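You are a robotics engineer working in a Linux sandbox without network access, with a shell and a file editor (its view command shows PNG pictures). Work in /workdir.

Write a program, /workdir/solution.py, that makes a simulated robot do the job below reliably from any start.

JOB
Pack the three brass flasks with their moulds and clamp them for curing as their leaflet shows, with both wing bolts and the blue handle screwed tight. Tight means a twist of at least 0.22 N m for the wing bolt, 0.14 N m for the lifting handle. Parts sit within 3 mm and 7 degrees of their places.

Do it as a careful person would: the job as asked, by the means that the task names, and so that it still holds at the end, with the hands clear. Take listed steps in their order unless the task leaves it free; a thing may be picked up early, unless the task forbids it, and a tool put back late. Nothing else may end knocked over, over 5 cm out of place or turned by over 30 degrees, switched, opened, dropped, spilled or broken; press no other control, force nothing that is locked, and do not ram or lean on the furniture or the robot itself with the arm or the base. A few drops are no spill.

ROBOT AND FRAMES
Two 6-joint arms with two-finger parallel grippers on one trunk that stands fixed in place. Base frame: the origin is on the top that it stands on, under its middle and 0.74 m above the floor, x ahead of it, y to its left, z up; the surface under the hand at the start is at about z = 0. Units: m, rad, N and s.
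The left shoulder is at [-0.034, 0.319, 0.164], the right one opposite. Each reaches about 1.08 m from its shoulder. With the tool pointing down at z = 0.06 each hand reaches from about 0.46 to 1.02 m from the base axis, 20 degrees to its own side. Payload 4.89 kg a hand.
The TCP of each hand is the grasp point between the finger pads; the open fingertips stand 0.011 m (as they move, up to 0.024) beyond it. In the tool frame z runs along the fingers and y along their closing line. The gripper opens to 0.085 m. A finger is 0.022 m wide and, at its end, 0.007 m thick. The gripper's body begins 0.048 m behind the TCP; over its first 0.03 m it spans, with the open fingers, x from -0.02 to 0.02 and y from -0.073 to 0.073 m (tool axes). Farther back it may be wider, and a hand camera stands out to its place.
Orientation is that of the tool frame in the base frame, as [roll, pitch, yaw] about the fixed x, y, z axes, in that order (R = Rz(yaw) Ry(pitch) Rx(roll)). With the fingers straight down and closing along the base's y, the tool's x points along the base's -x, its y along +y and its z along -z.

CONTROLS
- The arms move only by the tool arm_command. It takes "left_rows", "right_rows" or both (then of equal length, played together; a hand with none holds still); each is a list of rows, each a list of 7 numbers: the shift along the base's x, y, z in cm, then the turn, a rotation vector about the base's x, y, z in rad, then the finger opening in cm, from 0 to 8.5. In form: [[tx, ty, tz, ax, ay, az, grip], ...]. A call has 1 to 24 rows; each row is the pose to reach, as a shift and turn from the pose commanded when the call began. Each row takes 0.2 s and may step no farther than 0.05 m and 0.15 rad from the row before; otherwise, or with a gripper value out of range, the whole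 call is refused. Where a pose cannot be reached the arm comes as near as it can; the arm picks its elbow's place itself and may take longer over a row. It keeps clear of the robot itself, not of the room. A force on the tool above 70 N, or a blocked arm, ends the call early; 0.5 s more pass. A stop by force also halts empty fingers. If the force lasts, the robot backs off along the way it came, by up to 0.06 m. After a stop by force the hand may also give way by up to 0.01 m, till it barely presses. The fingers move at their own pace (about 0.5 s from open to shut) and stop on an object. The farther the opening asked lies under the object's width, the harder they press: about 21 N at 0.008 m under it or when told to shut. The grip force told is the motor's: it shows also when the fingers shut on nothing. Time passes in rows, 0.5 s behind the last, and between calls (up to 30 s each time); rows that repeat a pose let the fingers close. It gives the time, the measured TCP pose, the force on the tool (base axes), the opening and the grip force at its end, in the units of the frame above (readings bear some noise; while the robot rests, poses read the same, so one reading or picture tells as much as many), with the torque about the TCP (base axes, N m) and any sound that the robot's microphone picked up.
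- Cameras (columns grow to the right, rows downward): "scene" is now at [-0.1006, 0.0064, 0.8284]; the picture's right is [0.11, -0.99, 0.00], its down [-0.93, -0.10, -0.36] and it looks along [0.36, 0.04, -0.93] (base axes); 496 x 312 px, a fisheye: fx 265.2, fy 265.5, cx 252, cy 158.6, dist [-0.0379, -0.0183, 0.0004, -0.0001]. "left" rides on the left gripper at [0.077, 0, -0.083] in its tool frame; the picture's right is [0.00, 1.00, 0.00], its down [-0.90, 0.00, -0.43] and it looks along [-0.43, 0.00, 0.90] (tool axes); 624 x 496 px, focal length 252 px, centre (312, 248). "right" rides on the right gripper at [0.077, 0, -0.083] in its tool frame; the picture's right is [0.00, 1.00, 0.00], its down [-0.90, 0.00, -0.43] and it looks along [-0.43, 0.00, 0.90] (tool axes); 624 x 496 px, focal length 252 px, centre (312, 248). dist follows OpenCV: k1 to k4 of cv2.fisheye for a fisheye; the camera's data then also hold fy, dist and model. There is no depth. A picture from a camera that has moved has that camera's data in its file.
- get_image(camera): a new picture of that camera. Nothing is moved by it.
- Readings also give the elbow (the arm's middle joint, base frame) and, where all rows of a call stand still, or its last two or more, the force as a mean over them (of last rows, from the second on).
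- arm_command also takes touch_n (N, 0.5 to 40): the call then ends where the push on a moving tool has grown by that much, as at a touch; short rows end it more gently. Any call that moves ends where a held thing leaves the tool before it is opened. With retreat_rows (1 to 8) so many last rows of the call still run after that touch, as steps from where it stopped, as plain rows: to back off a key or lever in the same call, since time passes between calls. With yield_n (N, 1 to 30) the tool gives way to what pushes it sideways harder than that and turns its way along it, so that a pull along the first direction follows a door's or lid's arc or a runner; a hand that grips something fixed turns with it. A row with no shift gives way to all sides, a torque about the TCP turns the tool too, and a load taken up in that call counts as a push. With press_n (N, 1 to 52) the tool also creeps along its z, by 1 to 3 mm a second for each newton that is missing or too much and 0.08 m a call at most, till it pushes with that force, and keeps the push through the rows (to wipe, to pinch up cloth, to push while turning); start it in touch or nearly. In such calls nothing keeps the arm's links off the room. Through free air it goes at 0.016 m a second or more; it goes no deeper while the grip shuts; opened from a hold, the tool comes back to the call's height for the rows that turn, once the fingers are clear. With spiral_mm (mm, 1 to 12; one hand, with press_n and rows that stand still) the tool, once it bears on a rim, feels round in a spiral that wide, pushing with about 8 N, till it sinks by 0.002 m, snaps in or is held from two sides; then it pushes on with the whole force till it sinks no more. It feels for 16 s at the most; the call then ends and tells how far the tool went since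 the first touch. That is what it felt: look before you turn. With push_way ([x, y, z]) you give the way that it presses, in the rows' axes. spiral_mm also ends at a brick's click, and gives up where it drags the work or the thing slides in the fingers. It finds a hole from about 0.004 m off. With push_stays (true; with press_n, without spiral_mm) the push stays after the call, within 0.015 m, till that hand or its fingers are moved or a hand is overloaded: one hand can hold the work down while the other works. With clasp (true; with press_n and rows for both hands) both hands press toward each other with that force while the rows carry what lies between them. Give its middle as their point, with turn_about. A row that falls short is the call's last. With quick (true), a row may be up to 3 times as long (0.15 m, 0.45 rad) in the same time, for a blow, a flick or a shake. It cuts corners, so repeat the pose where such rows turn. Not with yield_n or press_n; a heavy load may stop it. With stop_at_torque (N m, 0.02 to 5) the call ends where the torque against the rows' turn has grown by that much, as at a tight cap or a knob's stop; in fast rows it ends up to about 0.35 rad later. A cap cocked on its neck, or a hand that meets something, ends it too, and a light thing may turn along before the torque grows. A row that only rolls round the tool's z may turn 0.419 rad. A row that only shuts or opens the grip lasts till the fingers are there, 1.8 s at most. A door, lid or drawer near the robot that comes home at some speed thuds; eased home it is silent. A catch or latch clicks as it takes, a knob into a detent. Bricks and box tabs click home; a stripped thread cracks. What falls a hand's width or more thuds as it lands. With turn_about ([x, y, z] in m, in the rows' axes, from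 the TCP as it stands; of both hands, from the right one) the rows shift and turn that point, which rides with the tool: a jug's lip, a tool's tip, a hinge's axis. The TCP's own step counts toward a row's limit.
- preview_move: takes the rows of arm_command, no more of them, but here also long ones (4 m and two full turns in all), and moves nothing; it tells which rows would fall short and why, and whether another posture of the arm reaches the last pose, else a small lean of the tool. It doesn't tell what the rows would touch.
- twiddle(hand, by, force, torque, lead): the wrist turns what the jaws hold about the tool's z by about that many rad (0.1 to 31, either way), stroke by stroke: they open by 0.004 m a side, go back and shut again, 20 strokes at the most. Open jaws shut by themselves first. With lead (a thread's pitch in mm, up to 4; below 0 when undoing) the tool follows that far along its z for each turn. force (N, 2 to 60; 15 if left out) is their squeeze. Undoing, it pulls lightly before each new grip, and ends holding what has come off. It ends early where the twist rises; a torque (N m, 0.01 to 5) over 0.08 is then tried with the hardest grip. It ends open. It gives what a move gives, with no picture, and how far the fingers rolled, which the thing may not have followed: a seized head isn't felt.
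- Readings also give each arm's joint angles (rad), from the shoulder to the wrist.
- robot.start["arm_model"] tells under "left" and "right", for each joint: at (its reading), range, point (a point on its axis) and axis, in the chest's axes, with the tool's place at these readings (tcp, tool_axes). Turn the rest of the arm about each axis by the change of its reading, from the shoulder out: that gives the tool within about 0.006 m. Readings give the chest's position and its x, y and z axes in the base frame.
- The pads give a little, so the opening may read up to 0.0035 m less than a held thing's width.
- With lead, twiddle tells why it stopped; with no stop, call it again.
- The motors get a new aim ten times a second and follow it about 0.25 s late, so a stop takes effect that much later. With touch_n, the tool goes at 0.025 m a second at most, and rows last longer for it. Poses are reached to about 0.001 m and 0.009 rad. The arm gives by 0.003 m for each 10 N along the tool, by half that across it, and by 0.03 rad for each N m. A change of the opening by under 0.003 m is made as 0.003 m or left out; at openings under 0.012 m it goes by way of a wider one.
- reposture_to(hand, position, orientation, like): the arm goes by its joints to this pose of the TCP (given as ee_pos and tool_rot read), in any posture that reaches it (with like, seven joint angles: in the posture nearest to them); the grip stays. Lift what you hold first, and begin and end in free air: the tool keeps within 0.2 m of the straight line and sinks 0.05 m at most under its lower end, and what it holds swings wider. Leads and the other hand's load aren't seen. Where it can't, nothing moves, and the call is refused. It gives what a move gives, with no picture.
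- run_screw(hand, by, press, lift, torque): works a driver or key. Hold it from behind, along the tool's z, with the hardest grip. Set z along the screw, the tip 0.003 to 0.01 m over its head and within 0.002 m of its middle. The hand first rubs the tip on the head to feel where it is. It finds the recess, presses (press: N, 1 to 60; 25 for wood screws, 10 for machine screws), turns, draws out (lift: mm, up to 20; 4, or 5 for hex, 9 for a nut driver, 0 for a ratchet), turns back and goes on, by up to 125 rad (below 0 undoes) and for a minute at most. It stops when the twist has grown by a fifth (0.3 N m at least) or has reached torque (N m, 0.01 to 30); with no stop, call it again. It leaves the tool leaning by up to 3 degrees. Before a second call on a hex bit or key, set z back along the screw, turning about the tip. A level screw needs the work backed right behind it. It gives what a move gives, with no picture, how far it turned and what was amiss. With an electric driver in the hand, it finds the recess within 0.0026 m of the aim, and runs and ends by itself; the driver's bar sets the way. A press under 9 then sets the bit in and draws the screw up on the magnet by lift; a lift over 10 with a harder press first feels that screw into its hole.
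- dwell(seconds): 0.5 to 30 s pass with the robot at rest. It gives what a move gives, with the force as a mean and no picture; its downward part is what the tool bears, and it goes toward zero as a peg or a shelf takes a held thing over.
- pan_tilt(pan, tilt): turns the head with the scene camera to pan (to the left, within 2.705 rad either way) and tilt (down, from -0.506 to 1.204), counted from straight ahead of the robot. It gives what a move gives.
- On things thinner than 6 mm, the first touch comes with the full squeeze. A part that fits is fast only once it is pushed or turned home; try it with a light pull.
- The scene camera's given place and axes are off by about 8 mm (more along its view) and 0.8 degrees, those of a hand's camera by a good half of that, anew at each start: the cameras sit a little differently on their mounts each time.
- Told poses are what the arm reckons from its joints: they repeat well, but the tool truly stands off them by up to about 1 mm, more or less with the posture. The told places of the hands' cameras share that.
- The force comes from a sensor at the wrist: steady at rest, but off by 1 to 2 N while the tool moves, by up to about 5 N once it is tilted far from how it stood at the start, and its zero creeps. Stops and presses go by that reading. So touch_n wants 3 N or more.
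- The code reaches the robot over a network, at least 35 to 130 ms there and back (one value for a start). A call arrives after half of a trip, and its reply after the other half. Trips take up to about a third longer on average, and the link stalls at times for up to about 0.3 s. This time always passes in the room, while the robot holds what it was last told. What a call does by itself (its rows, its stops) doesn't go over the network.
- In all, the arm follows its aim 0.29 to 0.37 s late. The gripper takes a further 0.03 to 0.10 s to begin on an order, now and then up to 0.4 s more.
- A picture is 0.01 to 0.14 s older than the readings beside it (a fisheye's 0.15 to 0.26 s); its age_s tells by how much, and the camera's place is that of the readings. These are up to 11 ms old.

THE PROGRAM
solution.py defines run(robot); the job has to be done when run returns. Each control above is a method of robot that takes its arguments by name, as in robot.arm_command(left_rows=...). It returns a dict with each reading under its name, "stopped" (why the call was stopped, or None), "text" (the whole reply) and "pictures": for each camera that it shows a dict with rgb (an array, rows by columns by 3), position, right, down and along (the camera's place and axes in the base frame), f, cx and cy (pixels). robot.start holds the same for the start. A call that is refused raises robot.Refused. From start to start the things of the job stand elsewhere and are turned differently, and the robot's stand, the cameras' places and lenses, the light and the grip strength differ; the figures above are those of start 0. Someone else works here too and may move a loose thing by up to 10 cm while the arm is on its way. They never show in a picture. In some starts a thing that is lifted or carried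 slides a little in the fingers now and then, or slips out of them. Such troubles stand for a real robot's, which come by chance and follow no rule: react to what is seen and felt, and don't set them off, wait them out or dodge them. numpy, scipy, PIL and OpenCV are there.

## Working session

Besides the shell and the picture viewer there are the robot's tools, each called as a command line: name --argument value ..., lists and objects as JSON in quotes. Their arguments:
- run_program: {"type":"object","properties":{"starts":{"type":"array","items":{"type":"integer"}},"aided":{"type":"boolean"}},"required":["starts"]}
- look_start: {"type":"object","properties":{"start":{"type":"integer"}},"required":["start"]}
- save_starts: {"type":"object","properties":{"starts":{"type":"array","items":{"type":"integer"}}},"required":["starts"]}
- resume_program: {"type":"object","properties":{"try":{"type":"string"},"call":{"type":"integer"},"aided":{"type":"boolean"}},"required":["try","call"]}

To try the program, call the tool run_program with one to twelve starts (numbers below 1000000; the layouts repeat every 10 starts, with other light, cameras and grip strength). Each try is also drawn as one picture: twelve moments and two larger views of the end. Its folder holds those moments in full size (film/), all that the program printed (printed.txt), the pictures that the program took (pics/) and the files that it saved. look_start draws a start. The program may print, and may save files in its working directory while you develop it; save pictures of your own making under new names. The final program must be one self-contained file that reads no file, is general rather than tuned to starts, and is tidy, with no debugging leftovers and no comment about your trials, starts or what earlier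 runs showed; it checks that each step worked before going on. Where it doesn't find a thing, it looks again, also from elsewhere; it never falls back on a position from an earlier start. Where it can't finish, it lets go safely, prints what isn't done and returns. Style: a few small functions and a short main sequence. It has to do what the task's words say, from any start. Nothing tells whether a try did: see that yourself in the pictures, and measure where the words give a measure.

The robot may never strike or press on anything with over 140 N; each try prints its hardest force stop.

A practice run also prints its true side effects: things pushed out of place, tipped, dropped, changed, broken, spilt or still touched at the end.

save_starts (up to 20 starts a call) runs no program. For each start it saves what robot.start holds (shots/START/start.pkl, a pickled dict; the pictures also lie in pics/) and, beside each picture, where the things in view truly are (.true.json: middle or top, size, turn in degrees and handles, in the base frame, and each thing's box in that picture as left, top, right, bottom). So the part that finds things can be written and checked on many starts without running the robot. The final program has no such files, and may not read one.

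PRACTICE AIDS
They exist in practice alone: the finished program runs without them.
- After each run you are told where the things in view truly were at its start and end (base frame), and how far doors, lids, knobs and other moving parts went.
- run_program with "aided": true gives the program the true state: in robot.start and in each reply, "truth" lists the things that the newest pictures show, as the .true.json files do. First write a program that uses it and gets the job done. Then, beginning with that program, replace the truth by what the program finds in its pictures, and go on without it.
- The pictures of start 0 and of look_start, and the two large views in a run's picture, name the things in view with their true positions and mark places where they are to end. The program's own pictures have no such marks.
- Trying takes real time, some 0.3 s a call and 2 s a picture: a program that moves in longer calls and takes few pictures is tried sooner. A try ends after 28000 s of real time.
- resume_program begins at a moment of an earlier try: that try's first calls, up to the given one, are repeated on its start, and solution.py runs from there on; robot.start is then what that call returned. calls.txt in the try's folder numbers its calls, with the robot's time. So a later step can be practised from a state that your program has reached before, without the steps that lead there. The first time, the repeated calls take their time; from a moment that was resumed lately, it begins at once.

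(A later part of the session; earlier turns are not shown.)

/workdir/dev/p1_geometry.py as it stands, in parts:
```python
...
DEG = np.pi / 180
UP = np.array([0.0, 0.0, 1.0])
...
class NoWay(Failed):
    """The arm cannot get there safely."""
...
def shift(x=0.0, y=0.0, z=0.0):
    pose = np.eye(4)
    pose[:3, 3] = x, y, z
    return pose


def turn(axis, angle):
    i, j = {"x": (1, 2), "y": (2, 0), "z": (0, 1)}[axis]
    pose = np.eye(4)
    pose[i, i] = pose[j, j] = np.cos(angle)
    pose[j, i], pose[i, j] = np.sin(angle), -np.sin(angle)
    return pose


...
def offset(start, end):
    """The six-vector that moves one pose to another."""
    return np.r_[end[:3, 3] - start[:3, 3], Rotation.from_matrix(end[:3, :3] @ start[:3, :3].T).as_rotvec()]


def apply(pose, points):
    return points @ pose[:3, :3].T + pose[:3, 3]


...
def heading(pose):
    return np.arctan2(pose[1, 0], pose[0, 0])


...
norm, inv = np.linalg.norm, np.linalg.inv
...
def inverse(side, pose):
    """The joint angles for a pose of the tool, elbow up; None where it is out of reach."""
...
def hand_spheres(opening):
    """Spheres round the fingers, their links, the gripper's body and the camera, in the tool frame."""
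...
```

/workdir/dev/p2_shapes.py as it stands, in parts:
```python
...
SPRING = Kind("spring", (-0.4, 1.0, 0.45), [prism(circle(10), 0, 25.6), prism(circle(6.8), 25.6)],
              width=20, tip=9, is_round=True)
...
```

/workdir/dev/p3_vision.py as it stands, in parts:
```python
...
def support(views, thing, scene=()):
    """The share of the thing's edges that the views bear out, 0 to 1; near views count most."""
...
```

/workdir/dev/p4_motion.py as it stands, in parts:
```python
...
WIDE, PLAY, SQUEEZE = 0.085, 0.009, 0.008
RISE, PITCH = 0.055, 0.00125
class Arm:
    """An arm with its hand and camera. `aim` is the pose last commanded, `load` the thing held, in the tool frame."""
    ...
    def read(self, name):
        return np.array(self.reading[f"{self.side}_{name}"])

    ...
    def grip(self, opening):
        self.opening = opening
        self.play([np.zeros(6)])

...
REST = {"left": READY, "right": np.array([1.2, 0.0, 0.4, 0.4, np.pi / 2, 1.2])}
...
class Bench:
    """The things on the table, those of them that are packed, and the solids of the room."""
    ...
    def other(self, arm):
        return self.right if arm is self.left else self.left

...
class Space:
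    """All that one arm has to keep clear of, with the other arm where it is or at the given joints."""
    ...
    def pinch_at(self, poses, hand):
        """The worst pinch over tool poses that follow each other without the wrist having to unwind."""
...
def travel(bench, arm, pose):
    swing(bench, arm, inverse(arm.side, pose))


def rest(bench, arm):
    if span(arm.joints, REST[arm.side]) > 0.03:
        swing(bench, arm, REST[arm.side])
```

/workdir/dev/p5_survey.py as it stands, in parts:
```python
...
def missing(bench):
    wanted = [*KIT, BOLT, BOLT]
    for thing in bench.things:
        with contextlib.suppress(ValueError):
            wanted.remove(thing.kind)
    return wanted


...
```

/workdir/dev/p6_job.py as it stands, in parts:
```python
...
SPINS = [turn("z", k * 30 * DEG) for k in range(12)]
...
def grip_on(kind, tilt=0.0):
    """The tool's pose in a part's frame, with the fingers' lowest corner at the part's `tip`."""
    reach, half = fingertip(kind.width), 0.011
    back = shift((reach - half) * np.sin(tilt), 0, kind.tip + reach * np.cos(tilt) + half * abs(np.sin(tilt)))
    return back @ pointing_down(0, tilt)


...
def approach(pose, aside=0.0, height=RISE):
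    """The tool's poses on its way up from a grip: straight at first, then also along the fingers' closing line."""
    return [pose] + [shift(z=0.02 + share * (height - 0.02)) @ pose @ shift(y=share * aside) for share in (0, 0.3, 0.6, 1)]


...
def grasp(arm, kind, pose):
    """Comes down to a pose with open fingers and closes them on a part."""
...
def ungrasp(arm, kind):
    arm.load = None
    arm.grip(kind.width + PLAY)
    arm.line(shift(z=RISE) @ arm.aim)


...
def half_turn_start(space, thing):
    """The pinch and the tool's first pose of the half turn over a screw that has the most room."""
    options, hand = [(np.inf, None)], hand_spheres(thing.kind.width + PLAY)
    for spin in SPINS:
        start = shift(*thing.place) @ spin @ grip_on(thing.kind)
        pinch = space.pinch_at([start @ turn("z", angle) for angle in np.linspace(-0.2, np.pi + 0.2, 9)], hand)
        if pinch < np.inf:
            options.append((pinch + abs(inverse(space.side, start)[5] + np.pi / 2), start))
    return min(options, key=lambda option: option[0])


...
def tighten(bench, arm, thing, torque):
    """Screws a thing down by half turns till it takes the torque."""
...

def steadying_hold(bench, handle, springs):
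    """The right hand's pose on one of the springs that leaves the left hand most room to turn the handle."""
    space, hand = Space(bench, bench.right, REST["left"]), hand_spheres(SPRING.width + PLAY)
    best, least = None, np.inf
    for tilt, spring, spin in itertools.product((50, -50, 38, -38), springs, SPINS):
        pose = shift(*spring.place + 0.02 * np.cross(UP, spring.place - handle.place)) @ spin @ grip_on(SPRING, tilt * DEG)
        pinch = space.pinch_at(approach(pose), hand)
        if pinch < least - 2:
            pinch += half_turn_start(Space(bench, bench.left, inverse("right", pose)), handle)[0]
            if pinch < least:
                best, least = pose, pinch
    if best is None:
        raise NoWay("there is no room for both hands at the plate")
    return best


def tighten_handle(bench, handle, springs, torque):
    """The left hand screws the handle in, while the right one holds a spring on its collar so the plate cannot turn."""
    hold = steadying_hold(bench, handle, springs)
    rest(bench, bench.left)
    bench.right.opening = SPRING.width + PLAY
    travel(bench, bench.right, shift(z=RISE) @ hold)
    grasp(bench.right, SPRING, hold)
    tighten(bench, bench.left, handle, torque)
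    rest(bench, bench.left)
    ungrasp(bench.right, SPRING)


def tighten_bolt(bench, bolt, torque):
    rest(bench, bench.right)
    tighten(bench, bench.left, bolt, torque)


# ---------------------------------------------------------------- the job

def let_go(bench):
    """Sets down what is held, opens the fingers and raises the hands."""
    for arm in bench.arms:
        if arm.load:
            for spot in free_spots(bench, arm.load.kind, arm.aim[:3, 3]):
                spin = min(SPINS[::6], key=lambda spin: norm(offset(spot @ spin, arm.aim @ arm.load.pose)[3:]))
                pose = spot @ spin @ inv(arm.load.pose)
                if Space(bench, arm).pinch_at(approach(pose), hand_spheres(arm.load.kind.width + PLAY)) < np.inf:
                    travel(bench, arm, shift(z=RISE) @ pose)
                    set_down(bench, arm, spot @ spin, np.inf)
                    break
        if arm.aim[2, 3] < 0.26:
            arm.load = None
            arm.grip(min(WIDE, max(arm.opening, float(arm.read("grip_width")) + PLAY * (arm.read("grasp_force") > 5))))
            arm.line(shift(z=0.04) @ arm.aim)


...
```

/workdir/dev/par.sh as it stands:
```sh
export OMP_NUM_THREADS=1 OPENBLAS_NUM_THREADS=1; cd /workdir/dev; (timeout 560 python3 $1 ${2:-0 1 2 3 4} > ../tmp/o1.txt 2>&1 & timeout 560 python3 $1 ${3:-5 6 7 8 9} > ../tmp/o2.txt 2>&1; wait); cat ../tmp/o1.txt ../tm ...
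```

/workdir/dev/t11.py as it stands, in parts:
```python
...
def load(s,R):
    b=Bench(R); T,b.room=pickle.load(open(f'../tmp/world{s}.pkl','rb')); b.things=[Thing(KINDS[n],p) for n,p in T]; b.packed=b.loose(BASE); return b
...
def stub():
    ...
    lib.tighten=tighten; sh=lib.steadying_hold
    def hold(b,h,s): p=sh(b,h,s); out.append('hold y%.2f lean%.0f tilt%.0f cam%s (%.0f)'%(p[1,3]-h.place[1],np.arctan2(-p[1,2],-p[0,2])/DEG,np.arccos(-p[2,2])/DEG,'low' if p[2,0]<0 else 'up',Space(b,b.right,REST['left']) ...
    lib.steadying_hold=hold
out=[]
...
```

```bash
cd /workdir/dev; python3 - <<'E'
s=open('p6_job.py').read()
s=s.replace('''        pinch = space.pinch_at([start @ turn("z", angle) for angle in np.linspace(-0.2, np.pi + 0.2, 9)], hand)
''','''        poses = [start @ turn("z", angle) for angle in np.linspace(-0.2, np.pi + 0.2, 9)]
        pinch = space.pinch_at([shift(z=RISE) @ start, *poses], hand)
''')
a=s.index("def steadying_hold("); b=s.index("# ---------------------------------------------------------------- the job")
s=s[:a]+'''def steadying_hold(bench, handle, springs):
    """The arm and the pose of a hold on a spring that leaves the other hand the most room to turn the handle."""
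    best, least = None, np.inf
    for helper in (bench.right, bench.left):
        arm = bench.other(helper)
        space = Space(bench, helper, REST[arm.side])
        for tilt, spring, spin in itertools.product((50, -50, 38, -38), springs, SPINS):
            against = 0.02 * np.cross(UP, spring.place - handle.place)
            pose = shift(*spring.place + against) @ spin @ grip_on(SPRING, tilt * DEG)
            pinch = space.pinch_at(approach(pose), hand_spheres(SPRING.width + PLAY)) + 8 * (arm is bench.right)
            if pinch < least - 3:
                pinch += half_turn_start(Space(bench, arm, inverse(helper.side, pose)), handle)[0]
                if pinch < least:
                    best, least = (helper, pose), pinch
    if best is None:
        raise NoWay("there is no room for both hands at the plate")
    return best


def tighten_handle(bench, handle, springs, torque):
    """One hand screws the handle in, while the other holds a spring on its collar so that the plate cannot turn."""
    helper, hold = steadying_hold(bench, handle, springs)
    arm = bench.other(helper)
    rest(bench, arm)
    helper.opening = SPRING.width + PLAY
    travel(bench, helper, shift(z=RISE) @ hold)
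    grasp(helper, SPRING, hold)
    tighten(bench, arm, handle, torque)
    rest(bench, arm)
    ungrasp(helper, SPRING)


def tighten_bolt(bench, bolt, torque):
    by_left = half_turn_start(Space(bench, bench.left, REST["right"]), bolt)[0] < np.inf
    arm = bench.left if by_left else bench.right
    rest(bench, bench.other(arm))
    tighten(bench, arm, bolt, torque)


'''+s[b:]
s=s.replace("    rest(bench, bench.left)\n\n\ndef run","    for arm in bench.arms:\n        rest(bench, arm)\n\n\ndef run")
open('p6_job.py','w').write(s)
s=open('t11.py').read()
s=s.replace("def hold(b,h,s): p=sh(b,h,s); out.append('hold y","def hold(b,h,s): a,p=sh(b,h,s); out.append(a.side[0]+'hold y").replace("Space(b,b.right,REST['left']).pinch_at","Space(b,a,REST[b.other(a).side]).pinch_at").replace("); return p\n","); return a,p\n")
open('t11.py','w').write(s)
E
cat > hooks.py <<'E'


# ================================================================ development hooks
import pickle as _pk, traceback as _tb
np.set_printoptions(precision=1, suppress=True, linewidth=250)
_LOG, _LOOKS, _S = open("log.txt", "w", buffering=1), [], dict(calls=0, clock=0.0, truth=[], bench=None)
def _log(*a): print("%4d %6.1f" % (_S["calls"], _S["clock"]), *a, file=_LOG)
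def _name(a): return a.kind.name if isinstance(a, Thing) else a.name if isinstance(a, Kind) else a.side if isinstance(a, Arm) else "%.3g" % a if isinstance(a, (int, float)) else ""
def _d(a, b): d = offset(a, b); return np.r_[d[:3] * 1000, d[3:] / DEG]
def _truth(thing):
    key = {"lower half": "lower", "upper half": "upper", "pressure plate": "plate", "wing bolt": "bolt"}.get(thing.kind.name, thing.kind.name.split()[-1])
    c = apply(thing.pose, np.array([0, 0, thing.kind.points[:, 2].max() / 2]))
    T = [t for t in _S["truth"] if key in t["name"] and (key == "base" or "base" not in t["name"])]
    if not T: return ""
    t = min(T, key=lambda t: norm(np.array(t["centre"]) - c))
    return "err %s yaw %.1f tilt %s" % ((c - t["centre"]) * 1000, (heading(thing.pose) / DEG - t["yaw"] + 45) % 90 - 45, t.get("tilt"))
class _Robot:
    def __init__(s, r): s.r, s.start, s.Refused = r, r.start, r.Refused
    def __getattr__(s, n):
        def call(**k):
            r = getattr(s.r, n)(**k); _S["calls"] += 1; _S["clock"] = r.get("clock", _S["clock"])
            if n == "get_image" and r.get("truth"): _S["truth"] = r["truth"]["things"] if isinstance(r["truth"], dict) else r["truth"]
            if n == "arm_command":
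                side = "left" if "left_rows" in k else "right"
                if r.get("sound") or r["stopped"] and "as much as was asked" not in r["stopped"]: _log("   !", side, (r["stopped"] or "")[:230], r.get("sound") or "", r[side + "_force"])
            return r
        return call
def _wrap(name, after=None, before=None):
    f = globals()[name]
    def g(*a, **k):
        b = before(*a) if before else None
        try: r = f(*a, **k)
        except Failed as e:
            if after: _log(name, *map(_name, a), "FAILED", e)
            raise
        if after: _log(name, *[n for n in map(_name, a) if n], after(r, b, *a))
        return r
    globals()[name] = g
_look = Arm.look
def _lk(arm):
    v = _look(arm); b = _S["bench"]
    _LOOKS.append(dict(call=_S["calls"], side=arm.side, mount=arm.mount.copy(), opening=float(arm.read("grip_width")), tool=v.tool, aim=arm.aim, things=[(t.kind.name, t.pose) for t in b.things], load=arm.load and (arm.load.kind.name, arm.load.pose), truth=_S["truth"]))
    _pk.dump(_LOOKS, open("looks.pkl", "wb")); return v
Arm.look = _lk
_wrap("calibrate", lambda r, _, b, a, *v: a.mount * 1000)
_wrap("recognise", lambda r, _, b, v: "%d views, missing %s" % (len(v), [k.name for k in missing(b)]))
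_wrap("take", lambda r, _, b, t, p: "%s cost %.1f tilt %.0f aside %.0f w %.4f g %.1f" % (p.arm.side, p.cost, np.arcsin(-p.grip[0, 2]) / DEG, p.aside * 1000, p.arm.read("grip_width"), p.arm.read("grasp_force")))
_wrap("refit", lambda r, p, v, t, sc, *l: "s %.2f moved %s %s" % (support([v], t, sc), _d(p, t.pose)[[0, 1, 5]], _truth(t)), lambda v, t, *a: t.pose)
_wrap("hover", lambda r, p, b, a, g: "s %.2f slid %s miss %s %s" % (support([r[0]], r[1]), _d(np.eye(4), inv(p) @ a.load.pose), _d(a.aim, r[0].tool), _truth(r[1])), lambda b, a, g: a.load.pose)
_wrap("set_down", lambda r, _, b, a, g, s: "%s dz %.1f F %s %s" % (r, _S["dz"], _S["F"], _S["touched"]))
_line = Arm.line
def _ln(arm, pose, **stop):
    r = _line(arm, pose, **stop)
    if stop: _S.update(dz=(arm.pose[2, 3] - pose[2, 3]) * 1000 - 5, F=arm.read("force"), touched=r)
    return r
Arm.line = _ln
_wrap("stroke", lambda r, h, a, k, ang, tq, idle: "%s turned %.2f z %.4f T %.2f idle %.2f F %s" % (r, (h - heading(a.aim)) % (2 * np.pi), a.pose[2, 3], a.read("ft_torque")[2], idle, a.read("force")), lambda a, *r: heading(a.aim))
_wrap("tighten", lambda r, _, b, *a: "")
def _save(b, step, *a):
    _pk.dump(dict(things=[(t.kind.name, t.pose) for t in b.things], packed=[b.things.index(t) for t in b.packed], room=b.room, arms=[(x.mount, x.sightings, x.aim, x.opening) for x in b.arms]), open("state%04d.pkl" % _S["calls"], "wb"))
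    _log("==", step.__name__, *map(_name, a))
_wrap("persist", None, _save)
_init = Bench.__init__
def _bi(b, robot): _init(b, robot); _S["bench"] = b
Bench.__init__ = _bi
_run = run
def run(robot):
    try: _run(_Robot(robot))
    except Exception: _log(_tb.format_exc()); raise
    finally: _log("end")
E
cat > build.sh <<'E'
cd /workdir/dev; cat p1_geometry.py p2_shapes.py p3_vision.py p4_motion.py p5_survey.py p6_job.py $* > ../solution.py; python3 -m py_compile ../solution.py && wc -l ../solution.py; rm -rf ../__pycache__
E
bash par.sh t11.py "2 9" 6; bash build.sh hooks.py; df -h /workdir | tail -1
```

```text
2 ok t 412 cpu 30 rv4 low+8^ yel upp lid-8 low blu upp lid-16 low pin upp lid pre spr spr han+8(7) rhold y-0.07 lean-90 tilt38 camlow (5) turn:l5 win-8 win-24 turn:l2 turn:l2 turn:l2
9 ok t 410 cpu 25 rv4 low+32x12 yel upp lid-16 low blu upp lid low pin upp lid pre spr spr han+8(6) rhold y-0.07 lean-90 tilt38 camlow (0) turn:l5 win win+24 turn:l2 turn:l2 turn:l2
6 ok t 492 cpu 42 rv8 low yel uppR-40(13) lidR low blu upp-24 lidR-24 low pin upp lid+8 pre spr+8 spr hanR(3) lhold y0.06 lean30 tilt50 camlow (0) turn:r1 winR-8 winR-16 turn:r9 turn:l2 turn:r9
1244 ../solution.py
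/dev/vda        252G  2.0G   80G   3% /
```

run_program --starts '[0,2,6,8]' --aided true

```text
start 0: the program ran to its end; ended at 346 s after 167 calls; force stops 0; side effects: none; picture: runs/012_start0/film.png
truly, at the start (base frame, m): flask clamp base middle [0.289, -0.143, 0.031], turned -95.0 degrees; lower flask half middle [0.129, -0.122, 0.015], turned -56.0 degrees; bridge mould middle [0.326, 0.129, 0.013], turned -81.0 degrees; upper flask half middle [0.178, -0.299, 0.009], turned -56.0 degrees; flask lid middle [0.228, -0.459, 0.006], turned -81.0 degrees; lower flask half middle [0.349, 0.005, 0.015], turned -83.0 degrees; bridge mould middle [0.407, 0.123, 0.013], turned -104.0 degrees; upper flask half middle [0.281, -0.317, 0.009], turned -99.0 degrees; flask lid middle [0.355, -0.468, 0.006], turned -68.0 degrees; lower flask half middle [0.419, -0.003, 0.015], turned -90.0 degrees; bridge mould middle [0.163, 0.111, 0.013], turned -114.0 degrees; upper flask half middle [0.495, -0.095, 0.009], turned -83.0 degrees; flask lid middle [0.457, -0.214, 0.006], turned -79.0 degrees; pressure plate middle [0.376, -0.156, 0.01], turned -96.0 degrees; clamp spring middle [0.478, 0.027, 0.013], turned -68.0 degrees; clamp spring middle [0.479, 0.126, 0.013], turned -75.0 degrees
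truly, at the end (base frame, m): flask clamp base middle [0.289, -0.143, 0.031], turned -95.0 degrees; lower flask half middle [0.129, -0.122, 0.015], turned -56.0 degrees; bridge mould middle [0.288, -0.144, 0.031], turned -95.0 degrees; upper flask half middle [0.288, -0.143, 0.039], turned -95.0 degrees; flask lid middle [0.228, -0.459, 0.006], turned -81.0 degrees; lower flask half middle [0.349, 0.005, 0.015], turned -83.0 degrees; upper flask half middle [0.281, -0.317, 0.009], turned -99.0 degrees; flask lid middle [0.355, -0.468, 0.006], turned -68.0 degrees; lower flask half middle [0.289, -0.143, 0.026], turned -95.0 degrees; bridge mould middle [0.163, 0.111, 0.013], turned -114.0 degrees; pressure plate middle [0.376, -0.156, 0.01], turned -96.0 degrees; wing bolt middle [0.475, -0.32, 0.081], turned -11.0 degrees; wing bolt middle [0.455, -0.422, 0.081], turned -11.0 degrees; lifting handle middle [0.467, -0.371, 0.056], turned -101.0 degrees; bolt rack middle [0.467, -0.371, 0.017], turned -101.0 degrees
Trying again: the left arm fell short.
Trying again: the left arm fell short.
Trying again: the left arm fell short.
Trying again: the left arm fell short.
Not finished: the left arm fell short.

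start 2: the program crashed; ended at 394 s after 240 calls; force stops 0; side effects: none; picture: runs/012_start2/film.png
truly, at the start (base frame, m): flask clamp base middle [0.254, -0.151, 0.031], turned -108.0 degrees; lower flask half middle [0.24, 0.003, 0.015], turned -110.0 degrees; bridge mould middle [0.344, 0.12, 0.013], turned -96.0 degrees; upper flask half middle [0.251, -0.294, 0.009], turned -88.0 degrees; flask lid middle [0.141, -0.298, 0.006], turned -113.0 degrees; lower flask half middle [0.343, 0.007, 0.015], turned -92.0 degrees; bridge mould middle [0.408, 0.122, 0.013], turned -74.0 degrees; upper flask half middle [0.331, -0.321, 0.009], turned -102.0 degrees; flask lid middle [0.227, -0.454, 0.006], turned -119.0 degrees; lower flask half middle [0.408, -0.005, 0.015], turned -89.0 degrees; bridge mould middle [0.147, 0.037, 0.013], turned -100.0 degrees; upper flask half middle [0.477, -0.086, 0.009], turned -91.0 degrees; flask lid middle [0.472, -0.234, 0.006], turned -92.0 degrees; pressure plate middle [0.41, -0.198, 0.01], turned -89.0 degrees; clamp spring middle [0.413, -0.088, 0.013], turned -83.0 degrees; clamp spring middle [0.483, 0.072, 0.013], turned -71.0 degrees
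truly, at the end (base frame, m): flask clamp base middle [0.254, -0.151, 0.031], turned -108.0 degrees; lower flask half middle [0.258, -0.151, 0.112], turned -106.0 degrees; upper flask half middle [0.256, -0.151, 0.039], turned -108.0 degrees; flask lid middle [0.257, -0.151, 0.094], turned -107.0 degrees; upper flask half middle [0.259, -0.152, 0.125], turned -106.0 degrees; flask lid middle [0.258, -0.151, 0.137], turned -107.0 degrees; lower flask half middle [0.257, -0.151, 0.069], turned -108.0 degrees; upper flask half middle [0.257, -0.15, 0.082], turned -107.0 degrees; pressure plate middle [0.175, -0.09, 0.01], turned -107.0 degrees; clamp spring middle [0.413, -0.088, 0.013], turned -83.0 degrees; clamp spring middle [0.483, 0.072, 0.013], turned -71.0 degrees; wing bolt middle [0.469, -0.351, 0.081], turned -11.0 degrees; wing bolt middle [0.449, -0.453, 0.081], turned -11.0 degrees; lifting handle middle [0.461, -0.402, 0.056], turned -101.0 degrees; upper mounting plate middle [0.245, 0.225, 0.005], turned -90.0 degrees; mounted upper cast middle [0.339, 0.215, 0.019], turned -90.0 degrees
Trying again: the lid is not between the fingers.
Trying again: the lid is not where it should be.
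Traceback (most recent call last):
  File "solution.py", line 1136, in persist
    return step(bench, *arguments)
  File "solution.py", line 990, in install
    refit(view, part, [*bench.things, held], 0.35)
    ~~~~~^^^^^^^^^^^^^^^^^^^^^^^^^^^^^^^^^^^^^^^^^
  File "solution.py", line 1206, in g
    try: r = f(*a, **k)
             ~^^^^^^^^^
  File "solution.py", line 895, in refit
    raise Failed(f"the {thing.kind.name} is not where it should be")
<run_path>.Failed: the lid is not where it should be

During handling of the above exception, another exception occurred:

Traceback (most recent call last):
  File "solution.py", line 1242, in run
    try: _run(_Robot(robot))
         ~~~~^^^^^^^^^^^^^^^
  File "solution.py", line 1169, in run
    pack_and_clamp(bench)
    ~~~~~~~~~~~~~~^^^^^^^
  File "solution.py", line 1155, in pack_and_clamp
    plate = persist(bench, install, PLATE, top, 9.05)
  File "solution.py", line 1206, in g
    try: r = f(*a, **k)
             ~^^^^^^^^^
  File "solution.py", line 1141, in persist
    search(bench, views_from(bench, bench.left, OVERVIEW))
    ~~~~~~^^^^^^^^^^^^^^^^^^^^^^^^^^^^^^^^^^^^^^^^^^^^^^^^
  File "solution.py", line 788, in search
    recognise(bench, views)
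    ~~~~~~~~~^^^^^^^^^^^^^^
  File "solution.py", line 1206, in g
    try: r = f(*a, **k)
             ~^^^^^^^^^
  File "solution.py", line 776, in recognise
    bench.things += identify(views, [kind for kind in missing(bench) if kind is not BOLT], bench.packed)
                    ~~~~~~~~^^^^^^^^^^^^^^^^^^^^^^^^^^^^^^^^^^^^^^^^^^^^^^^^^^^^^^^^^^^^^^^^^^^^^^^^^^^^
  File "solution.py", line 463, in identify
    for thing, tint in proposals(views, kind, IN_RACK.get(kind, np.eye(4)), 7 if kind.colour[1] > 0.7 else 4):
                       ~~~~~~~~~^^^^^^^^^^^^^^^^^^^^^^^^^^^^^^^^^^^^^^^^^^^^^^^^^^^^^^^^^^^^^^^^^^^^^^^^^^^^^
  File "solution.py", line 432, in proposals
    colours, steps = mosaic(views, height)
                     ~~~~~~^^^^^^^^^^^^^^^
  File "solution.py", line 412, in mosaic
    blend = (total / weights[..., None]).astype("f4")
                     ~~~~~~~^^^^^^^^^^^
TypeError: 'float' object is not subscriptable

start 6: the program ran to its end; ended at 473 s after 216 calls; force stops 0; side effects: none; picture: runs/012_start6/film.png
truly, at the start (base frame, m): flask clamp base middle [0.286, -0.361, 0.031], turned -80.0 degrees; lower flask half middle [0.18, -0.294, 0.015], turned -97.0 degrees; bridge mould middle [0.325, -0.092, 0.013], turned -106.0 degrees; upper flask half middle [0.192, -0.491, 0.009], turned -86.0 degrees; flask lid middle [0.18, -0.648, 0.006], turned -74.0 degrees; lower flask half middle [0.281, -0.205, 0.015], turned -104.0 degrees; bridge mould middle [0.442, -0.088, 0.013], turned -96.0 degrees; upper flask half middle [0.277, -0.511, 0.009], turned -84.0 degrees; flask lid middle [0.308, -0.626, 0.006], turned -101.0 degrees; lower flask half middle [0.384, -0.199, 0.015], turned -88.0 degrees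; bridge mould middle [0.15, -0.17, 0.013], turned -109.0 degrees; upper flask half middle [0.473, -0.291, 0.009], turned -90.0 degrees; flask lid middle [0.488, -0.413, 0.006], turned -84.0 degrees; pressure plate middle [0.399, -0.361, 0.01], turned -87.0 degrees; clamp spring middle [0.476, -0.209, 0.013], turned -98.0 degrees; clamp spring middle [0.467, -0.163, 0.013], turned -82.0 degrees
truly, at the end (base frame, m): flask clamp base middle [0.286, -0.361, 0.031], turned -80.0 degrees; lower flask half middle [0.18, -0.294, 0.015], turned -97.0 degrees; bridge mould middle [0.286, -0.363, 0.031], turned -80.0 degrees; upper flask half middle [0.192, -0.491, 0.009], turned -86.0 degrees; flask lid middle [0.18, -0.648, 0.006], turned -74.0 degrees; lower flask half middle [0.286, -0.363, 0.026], turned -80.0 degrees; bridge mould middle [0.442, -0.088, 0.013], turned -96.0 degrees; upper flask half middle [0.277, -0.511, 0.009], turned -84.0 degrees; flask lid middle [0.308, -0.626, 0.006], turned -101.0 degrees; lower flask half middle [0.384, -0.199, 0.015], turned -88.0 degrees; bridge mould middle [0.15, -0.17, 0.013], turned -109.0 degrees; upper flask half middle [0.473, -0.291, 0.009], turned -90.0 degrees; flask lid middle [0.488, -0.413, 0.006], turned -84.0 degrees; pressure plate middle [0.399, -0.361, 0.01], turned -87.0 degrees; clamp spring middle [0.476, -0.209, 0.013], turned -98.0 degrees; clamp spring middle [0.467, -0.163, 0.013], turned -82.0 degrees
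Trying again: the yellow mould does not go into its place.
Trying again: the right arm fell short.
Trying again: the right arm fell short.
Trying again: the right arm fell short.
Trying again: the right arm fell short.
Not finished: the right arm fell short.

start 8: the program ran to its end; ended at 646 s after 375 calls; force stops 0; side effects: none; picture: runs/012_start8/film.png
truly, at the start (base frame, m): flask clamp base middle [0.312, -0.159, 0.031], turned -91.0 degrees; lower flask half middle [0.142, -0.046, 0.015], turned -100.0 degrees; bridge mould middle [0.419, 0.046, 0.013], turned -84.0 degrees; upper flask half middle [0.191, -0.273, 0.009], turned -60.0 degrees; flask lid middle [0.266, -0.429, 0.006], turned -92.0 degrees; lower flask half middle [0.22, -0.022, 0.015], turned -99.0 degrees; bridge mould middle [0.41, 0.134, 0.013], turned -77.0 degrees; upper flask half middle [0.325, -0.297, 0.009], turned -86.0 degrees; flask lid middle [0.405, -0.405, 0.006], turned -98.0 degrees; lower flask half middle [0.396, -0.05, 0.015], turned -89.0 degrees; bridge mould middle [0.22, 0.085, 0.013], turned -68.0 degrees; upper flask half middle [0.472, -0.063, 0.009], turned -87.0 degrees; flask lid middle [0.48, -0.214, 0.006], turned -82.0 degrees; pressure plate middle [0.4, -0.188, 0.01], turned -96.0 degrees; clamp spring middle [0.501, 0.013, 0.013], turned -79.0 degrees; clamp spring middle [0.488, 0.099, 0.013], turned -100.0 degrees
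truly, at the end (base frame, m): flask clamp base middle [0.312, -0.159, 0.031], turned -91.0 degrees; lower flask half middle [0.312, -0.159, 0.026], turned -91.0 degrees; upper flask half middle [0.313, -0.159, 0.039], turned -91.0 degrees; flask lid middle [0.312, -0.158, 0.137], turned -91.0 degrees; lower flask half middle [0.312, -0.158, 0.069], turned -91.0 degrees; upper flask half middle [0.312, -0.158, 0.082], turned -91.0 degrees; flask lid middle [0.312, -0.158, 0.051], turned -91.0 degrees; lower flask half middle [0.312, -0.158, 0.112], turned -92.0 degrees; upper flask half middle [0.312, -0.159, 0.125], turned -92.0 degrees; flask lid middle [0.313, -0.158, 0.094], turned -91.0 degrees; pressure plate middle [0.312, -0.16, 0.151], turned -91.0 degrees; clamp spring middle [0.314, -0.099, 0.168], turned -81.0 degrees; clamp spring middle [0.311, -0.22, 0.168], turned -107.0 degrees; wing bolt middle [0.495, -0.318, 0.081], turned -10.0 degrees; wing bolt middle [0.476, -0.42, 0.081], turned -10.0 degrees; lifting handle middle [0.409, -0.073, 0.03], turned 79.0 degrees
Trying again: the lid is not where it should be.
Trying again: the pressure plate left the fingers.
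Trying again: the handle does not go into its place.
Not finished: the handle is not to be found.
```

```bash
cd /workdir; wc -l dev/p*.py dev/hooks.py; cat dev/p1_geometry.py dev/p2_shapes.py
```

```text
  152 dev/p1_geometry.py
  102 dev/p2_shapes.py
  245 dev/p3_vision.py
  214 dev/p4_motion.py
   99 dev/p5_survey.py
  362 dev/p6_job.py
   70 dev/hooks.py
 1244 total
"""Packs three dental flasks and clamps them, as the FLASK CLAMP leaflet shows.

Parts are found and measured by fitting edge models to the hand cameras' pictures; the same
models serve to plan grasps and paths. Poses are 4 x 4 matrices in the base frame, in metres.
"""
import collections
import contextlib
import functools
import itertools

import cv2
import numpy as np
from scipy.spatial.distance import cdist
from scipy.spatial.transform import Rotation

MM = 0.001
DEG = np.pi / 180
UP = np.array([0.0, 0.0, 1.0])


class Failed(Exception):
    """A step did not work."""


class NoWay(Failed):
    """The arm cannot get there safely."""


# ---------------------------------------------------------------- geometry

def shift(x=0.0, y=0.0, z=0.0):
    pose = np.eye(4)
    pose[:3, 3] = x, y, z
    return pose


def turn(axis, angle):
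    i, j = {"x": (1, 2), "y": (2, 0), "z": (0, 1)}[axis]
    pose = np.eye(4)
    pose[i, i] = pose[j, j] = np.cos(angle)
    pose[j, i], pose[i, j] = np.sin(angle), -np.sin(angle)
    return pose


def twist(step):
    """The pose of a six-vector: a shift and a rotation vector."""
    pose = shift(*step[:3])
    pose[:3, :3] = Rotation.from_rotvec(step[3:6]).as_matrix()
    return pose


def moved(pose, step):
    """The pose shifted, and turned about its own origin, along the base's axes."""
    return shift(*pose[:3, 3]) @ twist(step) @ shift(*-pose[:3, 3]) @ pose


def offset(start, end):
    """The six-vector that moves one pose to another."""
    return np.r_[end[:3, 3] - start[:3, 3], Rotation.from_matrix(end[:3, :3] @ start[:3, :3].T).as_rotvec()]


def apply(pose, points):
    return points @ pose[:3, :3].T + pose[:3, 3]


def carried(pose, spheres):
    return np.c_[apply(pose, spheres[:, :3]), spheres[:, 3]]


def heading(pose):
    return np.arctan2(pose[1, 0], pose[0, 0])


def unit(vectors):
    return vectors / np.maximum(norm(vectors, axis=-1, keepdims=True), 1e-12)


def pointing_down(yaw, tilt=0.0):
    """Tool axes with the camera on the side of yaw and the fingertips tilted away from it."""
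    return turn("z", yaw) @ turn("y", tilt) @ turn("x", np.pi)


norm, inv = np.linalg.norm, np.linalg.inv


# ---------------------------------------------------------------- the arms

SHOULDER = np.array([0.06, -0.42, 0.164])
UPPER_ARM, FOREARM, SIDE_OFFSET, WRIST, TOOL = 0.425, 0.392, 0.134, 0.1, 0.242
TOOL_AT_ZERO = np.array([[-1.0, 0, 0, 0], [0, 0, 1, TOOL], [0, 1, 0, 0], [0, 0, 0, 1]])
MIRROR = {"right": np.eye(4), "left": np.diag([1.0, -1, 1, 1])}
JOINT_LOW = np.array([-2.0, -1.5, 0.25, -1.0, 0.5, -2.98])
JOINT_HIGH = np.array([2.0, 1.85, 2.8, 4.6, 2.64, 2.98])


def forward(side, joints):
    """The tool's pose, and spheres (x, y, z, radius) round the arm's links."""
    shoulder = MIRROR[side] @ shift(*SHOULDER) @ turn("z", joints[0]) @ turn("y", joints[1])
    elbow = shoulder @ shift(z=UPPER_ARM) @ turn("y", joints[2])
    wrist = elbow @ shift(z=FOREARM) @ turn("y", -joints[3])
    tool = wrist @ shift(WRIST, SIDE_OFFSET) @ turn("x", -joints[4]) @ turn("y", joints[5]) @ TOOL_AT_ZERO
    return tool @ MIRROR[side], np.vstack([carried(*link) for link in zip((shoulder, elbow, wrist), LINKS)])


def inverse(side, pose):
    """The joint angles for a pose of the tool, elbow up; None where it is out of reach."""
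    centre = shift(*-SHOULDER) @ MIRROR[side] @ pose @ MIRROR[side] @ inv(TOOL_AT_ZERO)
    radius = norm(centre[:2, 3])
    if radius < SIDE_OFFSET + 0.02:
        return None
    pan = np.arctan2(centre[1, 3], centre[0, 3]) - np.arcsin(SIDE_OFFSET / radius)
    local = turn("z", -pan) @ centre
    pitch = np.arctan2(-local[0, 1], -local[2, 1])
    out, up = local[0, 3] - WRIST * np.cos(pitch), local[2, 3] + WRIST * np.sin(pitch)
    cosine = (out ** 2 + up ** 2 - UPPER_ARM ** 2 - FOREARM ** 2) / (2 * UPPER_ARM * FOREARM)
    bend = np.arccos(np.clip(cosine, -1, 1))
    lift = np.arctan2(out, up) - np.arctan2(FOREARM * np.sin(bend), UPPER_ARM + FOREARM * cosine)
    joints = np.array([pan, lift, bend, lift + bend - pitch, np.arccos(np.clip(local[1, 1], -1, 1)),
                       np.arctan2(-local[1, 0], local[1, 2])])
    return joints if (joints > JOINT_LOW).all() and (joints < JOINT_HIGH).all() else None


def beads(start, end, count):
    """Spheres in a row, from and to (x, y, z, radius) in mm."""
    return np.linspace(start, end, count) * MM


LINKS = [np.vstack([beads((0, 40, 0, 62), (0, 150, 0, 62), 4), beads((0, 138, 50, 50), (0, 138, 400, 50), 8)]),
         np.vstack([beads((0, 10, 0, 60), (0, 150, 0, 60), 4), beads((0, 7, 50, 42), (0, 7, 390, 42), 9)]),
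         np.vstack([beads((0, -15, 0, 42), (0, 130, 0, 42), 5), beads((-20, 134, 0, 42), (110, 134, 0, 42), 5)])]


def fingertip(opening):
    """How far the fingertips stand beyond the TCP."""
    return np.sqrt(0.0575 ** 2 - (opening / 2 - 0.0056) ** 2) - 0.033


@functools.lru_cache
def hand_spheres(opening):
    """Spheres round the fingers, their links, the gripper's body and the camera, in the tool frame."""
    gap, tip = opening / 2 / MM, fingertip(opening) / MM
    knuckle, elbow = (gap + 25, tip - 51), (55 + min(gap, 25) * 0.3, -60 - gap * 0.55)
    rows = [beads((0, 0, -118, 40), (0, 0, -260, 42), 7), beads((0, -22, -72, 21), (0, 22, -72, 21), 3),
            beads((81, -5, -97, 22), (81, 5, -97, 22), 2), beads((45, 0, -118, 9), (62, 0, -110, 9), 2),
            beads((-42, 0, -92, 19), (-42, 0, -110, 19), 2)]
    for s in (-1, 1):
        rows += [beads((x, s * (gap + 3.5), tip - 3, 3.5), (x, s * (gap + 3.5), tip - 36, 3.5), 6) for x in (-8, 0, 8)]
        for x in (-1, 1):
            rows += [beads((7 * x, s * (gap + 9), tip - 12, 4.5), (9 * x, s * (gap + 10), tip - 44, 6), 5),
                     beads((11 * x, s * knuckle[0], knuckle[1], 8), (11 * x, s * elbow[0], elbow[1], 8), 5),
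                     beads((12 * x, s * (gap + 7), tip - 50, 8), (12 * x, s * 13, -78, 8), 4)]
    return np.vstack(rows)


# ---------------------------------------------------------------- the parts, in mm

def rounded(a, b, r):
    angles = np.concatenate([np.linspace(k, k + 1, 5) for k in range(4)]) * np.pi / 2
    corners = np.repeat([[1, 1], [-1, 1], [-1, -1], [1, -1]], 5, axis=0) * [a - r, b - r]
    return corners + r * np.c_[np.cos(angles), np.sin(angles)]


def circle(r, x=0.0, count=20):
    angles = np.arange(count) * 2 * np.pi / count
    return np.c_[x + r * np.cos(angles), r * np.sin(angles)]


def prism(outline, low, high=None, axes=(0, 1, 2)):
    """The two end faces of an extruded outline; with one height, the rim of a hole or a pocket."""
    return np.array([np.c_[outline, np.full(len(outline), z)][:, axes] for z in (low, high) if z is not None]) * MM


def planes_of(faces):
    """Twenty side planes and two end planes (normal, -distance) of a convex prism."""
    low, high = faces
    axis = unit(high[0] - low[0])
    sides = unit(np.cross(np.roll(low, -1, axis=0) - low, axis))
    sides *= np.sign(((low - low.mean(0)) * sides).sum())
    pick = np.arange(20) % len(low)
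    normals, corners = np.vstack([sides[pick], -axis, axis]), np.vstack([low[pick], low[0], high[0]])
    return np.c_[normals, -(normals * corners).sum(1)]


def edges_of(faces):
    """Rows of: point, tangent, the normals of the two faces that meet there, 1 if it shows only as an outline."""
    first, ahead = faces[0], np.roll(faces, -1, axis=1)
    if len(faces) == 1:
        lines = [(first, ahead[0], UP, UP, 0)]
    else:
        normals = planes_of(faces)[:, :3]
        sides = normals[:len(first)]
        lines = [(first, ahead[0], sides, normals[20], 0), (faces[1], ahead[1], sides, normals[21], 0),
                 (first, faces[1], sides, np.roll(sides, 1, axis=0), 1)]
    rows = []
    for *vectors, smooth in lines:
        for start, end, one, other in zip(*np.broadcast_arrays(*vectors)):
            count = max(1, round(norm(end - start) / 0.0025))
            rows += [np.r_[start + (k + 0.5) / count * (end - start), unit(end - start), one, other, smooth]
                     for k in range(count)]
    return np.array(rows)


class Kind:
    """A sort of part: its shape and colour, its width between the jaws and how low the fingertips may go."""

    def __init__(self, name, colour, prisms, width=0.0, tip=0.0, hollow=False, is_round=False):
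        self.name, self.colour, self.hollow, self.is_round = name, np.array(colour), hollow, is_round
        self.width, self.tip = width * MM, tip * MM
        self.solids = np.array([planes_of(faces) for faces in prisms if len(faces) == 2])
        self.edges = np.vstack([edges_of(faces) for faces in prisms])
        self.points = self.edges[:, :3]


class Thing:
    def __init__(self, kind, pose):
        self.kind, self.pose = kind, pose

    @property
    def solids(self):
        return self.kind.solids @ inv(self.pose)

    @property
    def place(self):
        return self.pose[:3, 3]


OCTAGON = np.array([(45.8, -8.1), (45.8, 8.1), (27.8, 23.9), (-27.8, 23.9),
                    (-45.8, 8.1), (-45.8, -8.1), (-27.8, -23.9), (27.8, -23.9)])
POCKET = rounded(25.3, 15.2, 8.9)
WING = np.array([(-8.2, 132), (8.2, 132), (21.8, 145), (21.8, 152), (19.6, 154.2), (-19.6, 154.2), (-21.8, 152), (-21.8, 145)])
POSTS, RACK_HOLES, PINS = (-60, 60), (-52.2, 52.2), (-38.5, 38.5)
BRASS, STEEL = (-0.25, 0.8, -0.17), (0.0, 0.0, 0.0)

BASE = Kind("base", STEEL, [prism(rounded(73.8, 35.9, 11.7), 0, 14), prism(POCKET, 14)]
            + [prism(circle(9, x), 14, 62.4) for x in POSTS] + [prism(circle(6.6, x), 62.4) for x in POSTS])
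LOWER = Kind("lower half", BRASS, [prism(OCTAGON, 3.1, 18.8), prism(rounded(30.8, 20.7, 13.2), 18.8)]
             + [prism(circle(2.4, x, 8), 18.8, 29.3) for x in PINS], width=48, tip=5)
UPPER = Kind("upper half", BRASS, [prism(OCTAGON, 0, 17.9), prism(rounded(29.9, 19.9, 12.5), 17.9)]
             + [prism(circle(2.8, x, 8), 17.9) for x in PINS], width=48, tip=3, hollow=True)
LID = Kind("lid", BRASS, [prism(OCTAGON, 3.8, 12.1), prism(POCKET, 12.1)], width=48, tip=4.2)
MOULDS = [Kind(f"{name} mould", colour, [prism(rounded(29.5, 19.4, 12.8), 0, 19.2)], width=38.5, tip=13)
          for name, colour in (("yellow", (0.0, 0.95, -0.28)), ("blue", (0.0, -0.39, 0.08)), ("pink", (0.15, 0.44, 0.16)))]
PLATE = Kind("pressure plate", (-0.8, 0.0, 0.0), [prism(rounded(74.5, 18.8, 10.7), 3.2, 14.1), prism(circle(4.4, 0, 12), 14.1)]
             + [prism(circle(5.9, x, 12), 14.1, 20) for x in POSTS] + [prism(circle(4.5, x, 12), 20) for x in POSTS],
             width=38, tip=4.5)
SPRING = Kind("spring", (-0.4, 1.0, 0.45), [prism(circle(10), 0, 25.6), prism(circle(6.8), 25.6)],
              width=20, tip=9, is_round=True)
HANDLE = Kind("handle", (-0.4, -1.1, 0.0), [prism(circle(17), 42, 58), prism(circle(5, 0, 12), 8, 42),
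                                            prism(circle(6.5), 7, 8), prism(circle(3.8, 0, 12), 0, 7)],
              width=34, tip=42, is_round=True)
BOLT = Kind("wing bolt", STEEL, [prism(WING, -2.9, 2.9, axes=(2, 0, 1)), prism(circle(6, 0, 12), 132, 145.5),
                                 prism(circle(10.7), 130, 132), prism(circle(3.8, 0, 12), 0, 130)], width=44, tip=142)
RACK = Kind("rack", STEEL, [prism(rounded(70.1, 22.2, 4.3), 0, 33.6)]
            + [prism(circle(4.3, x, 12), 33.6) for x in (0, *RACK_HOLES)])
```

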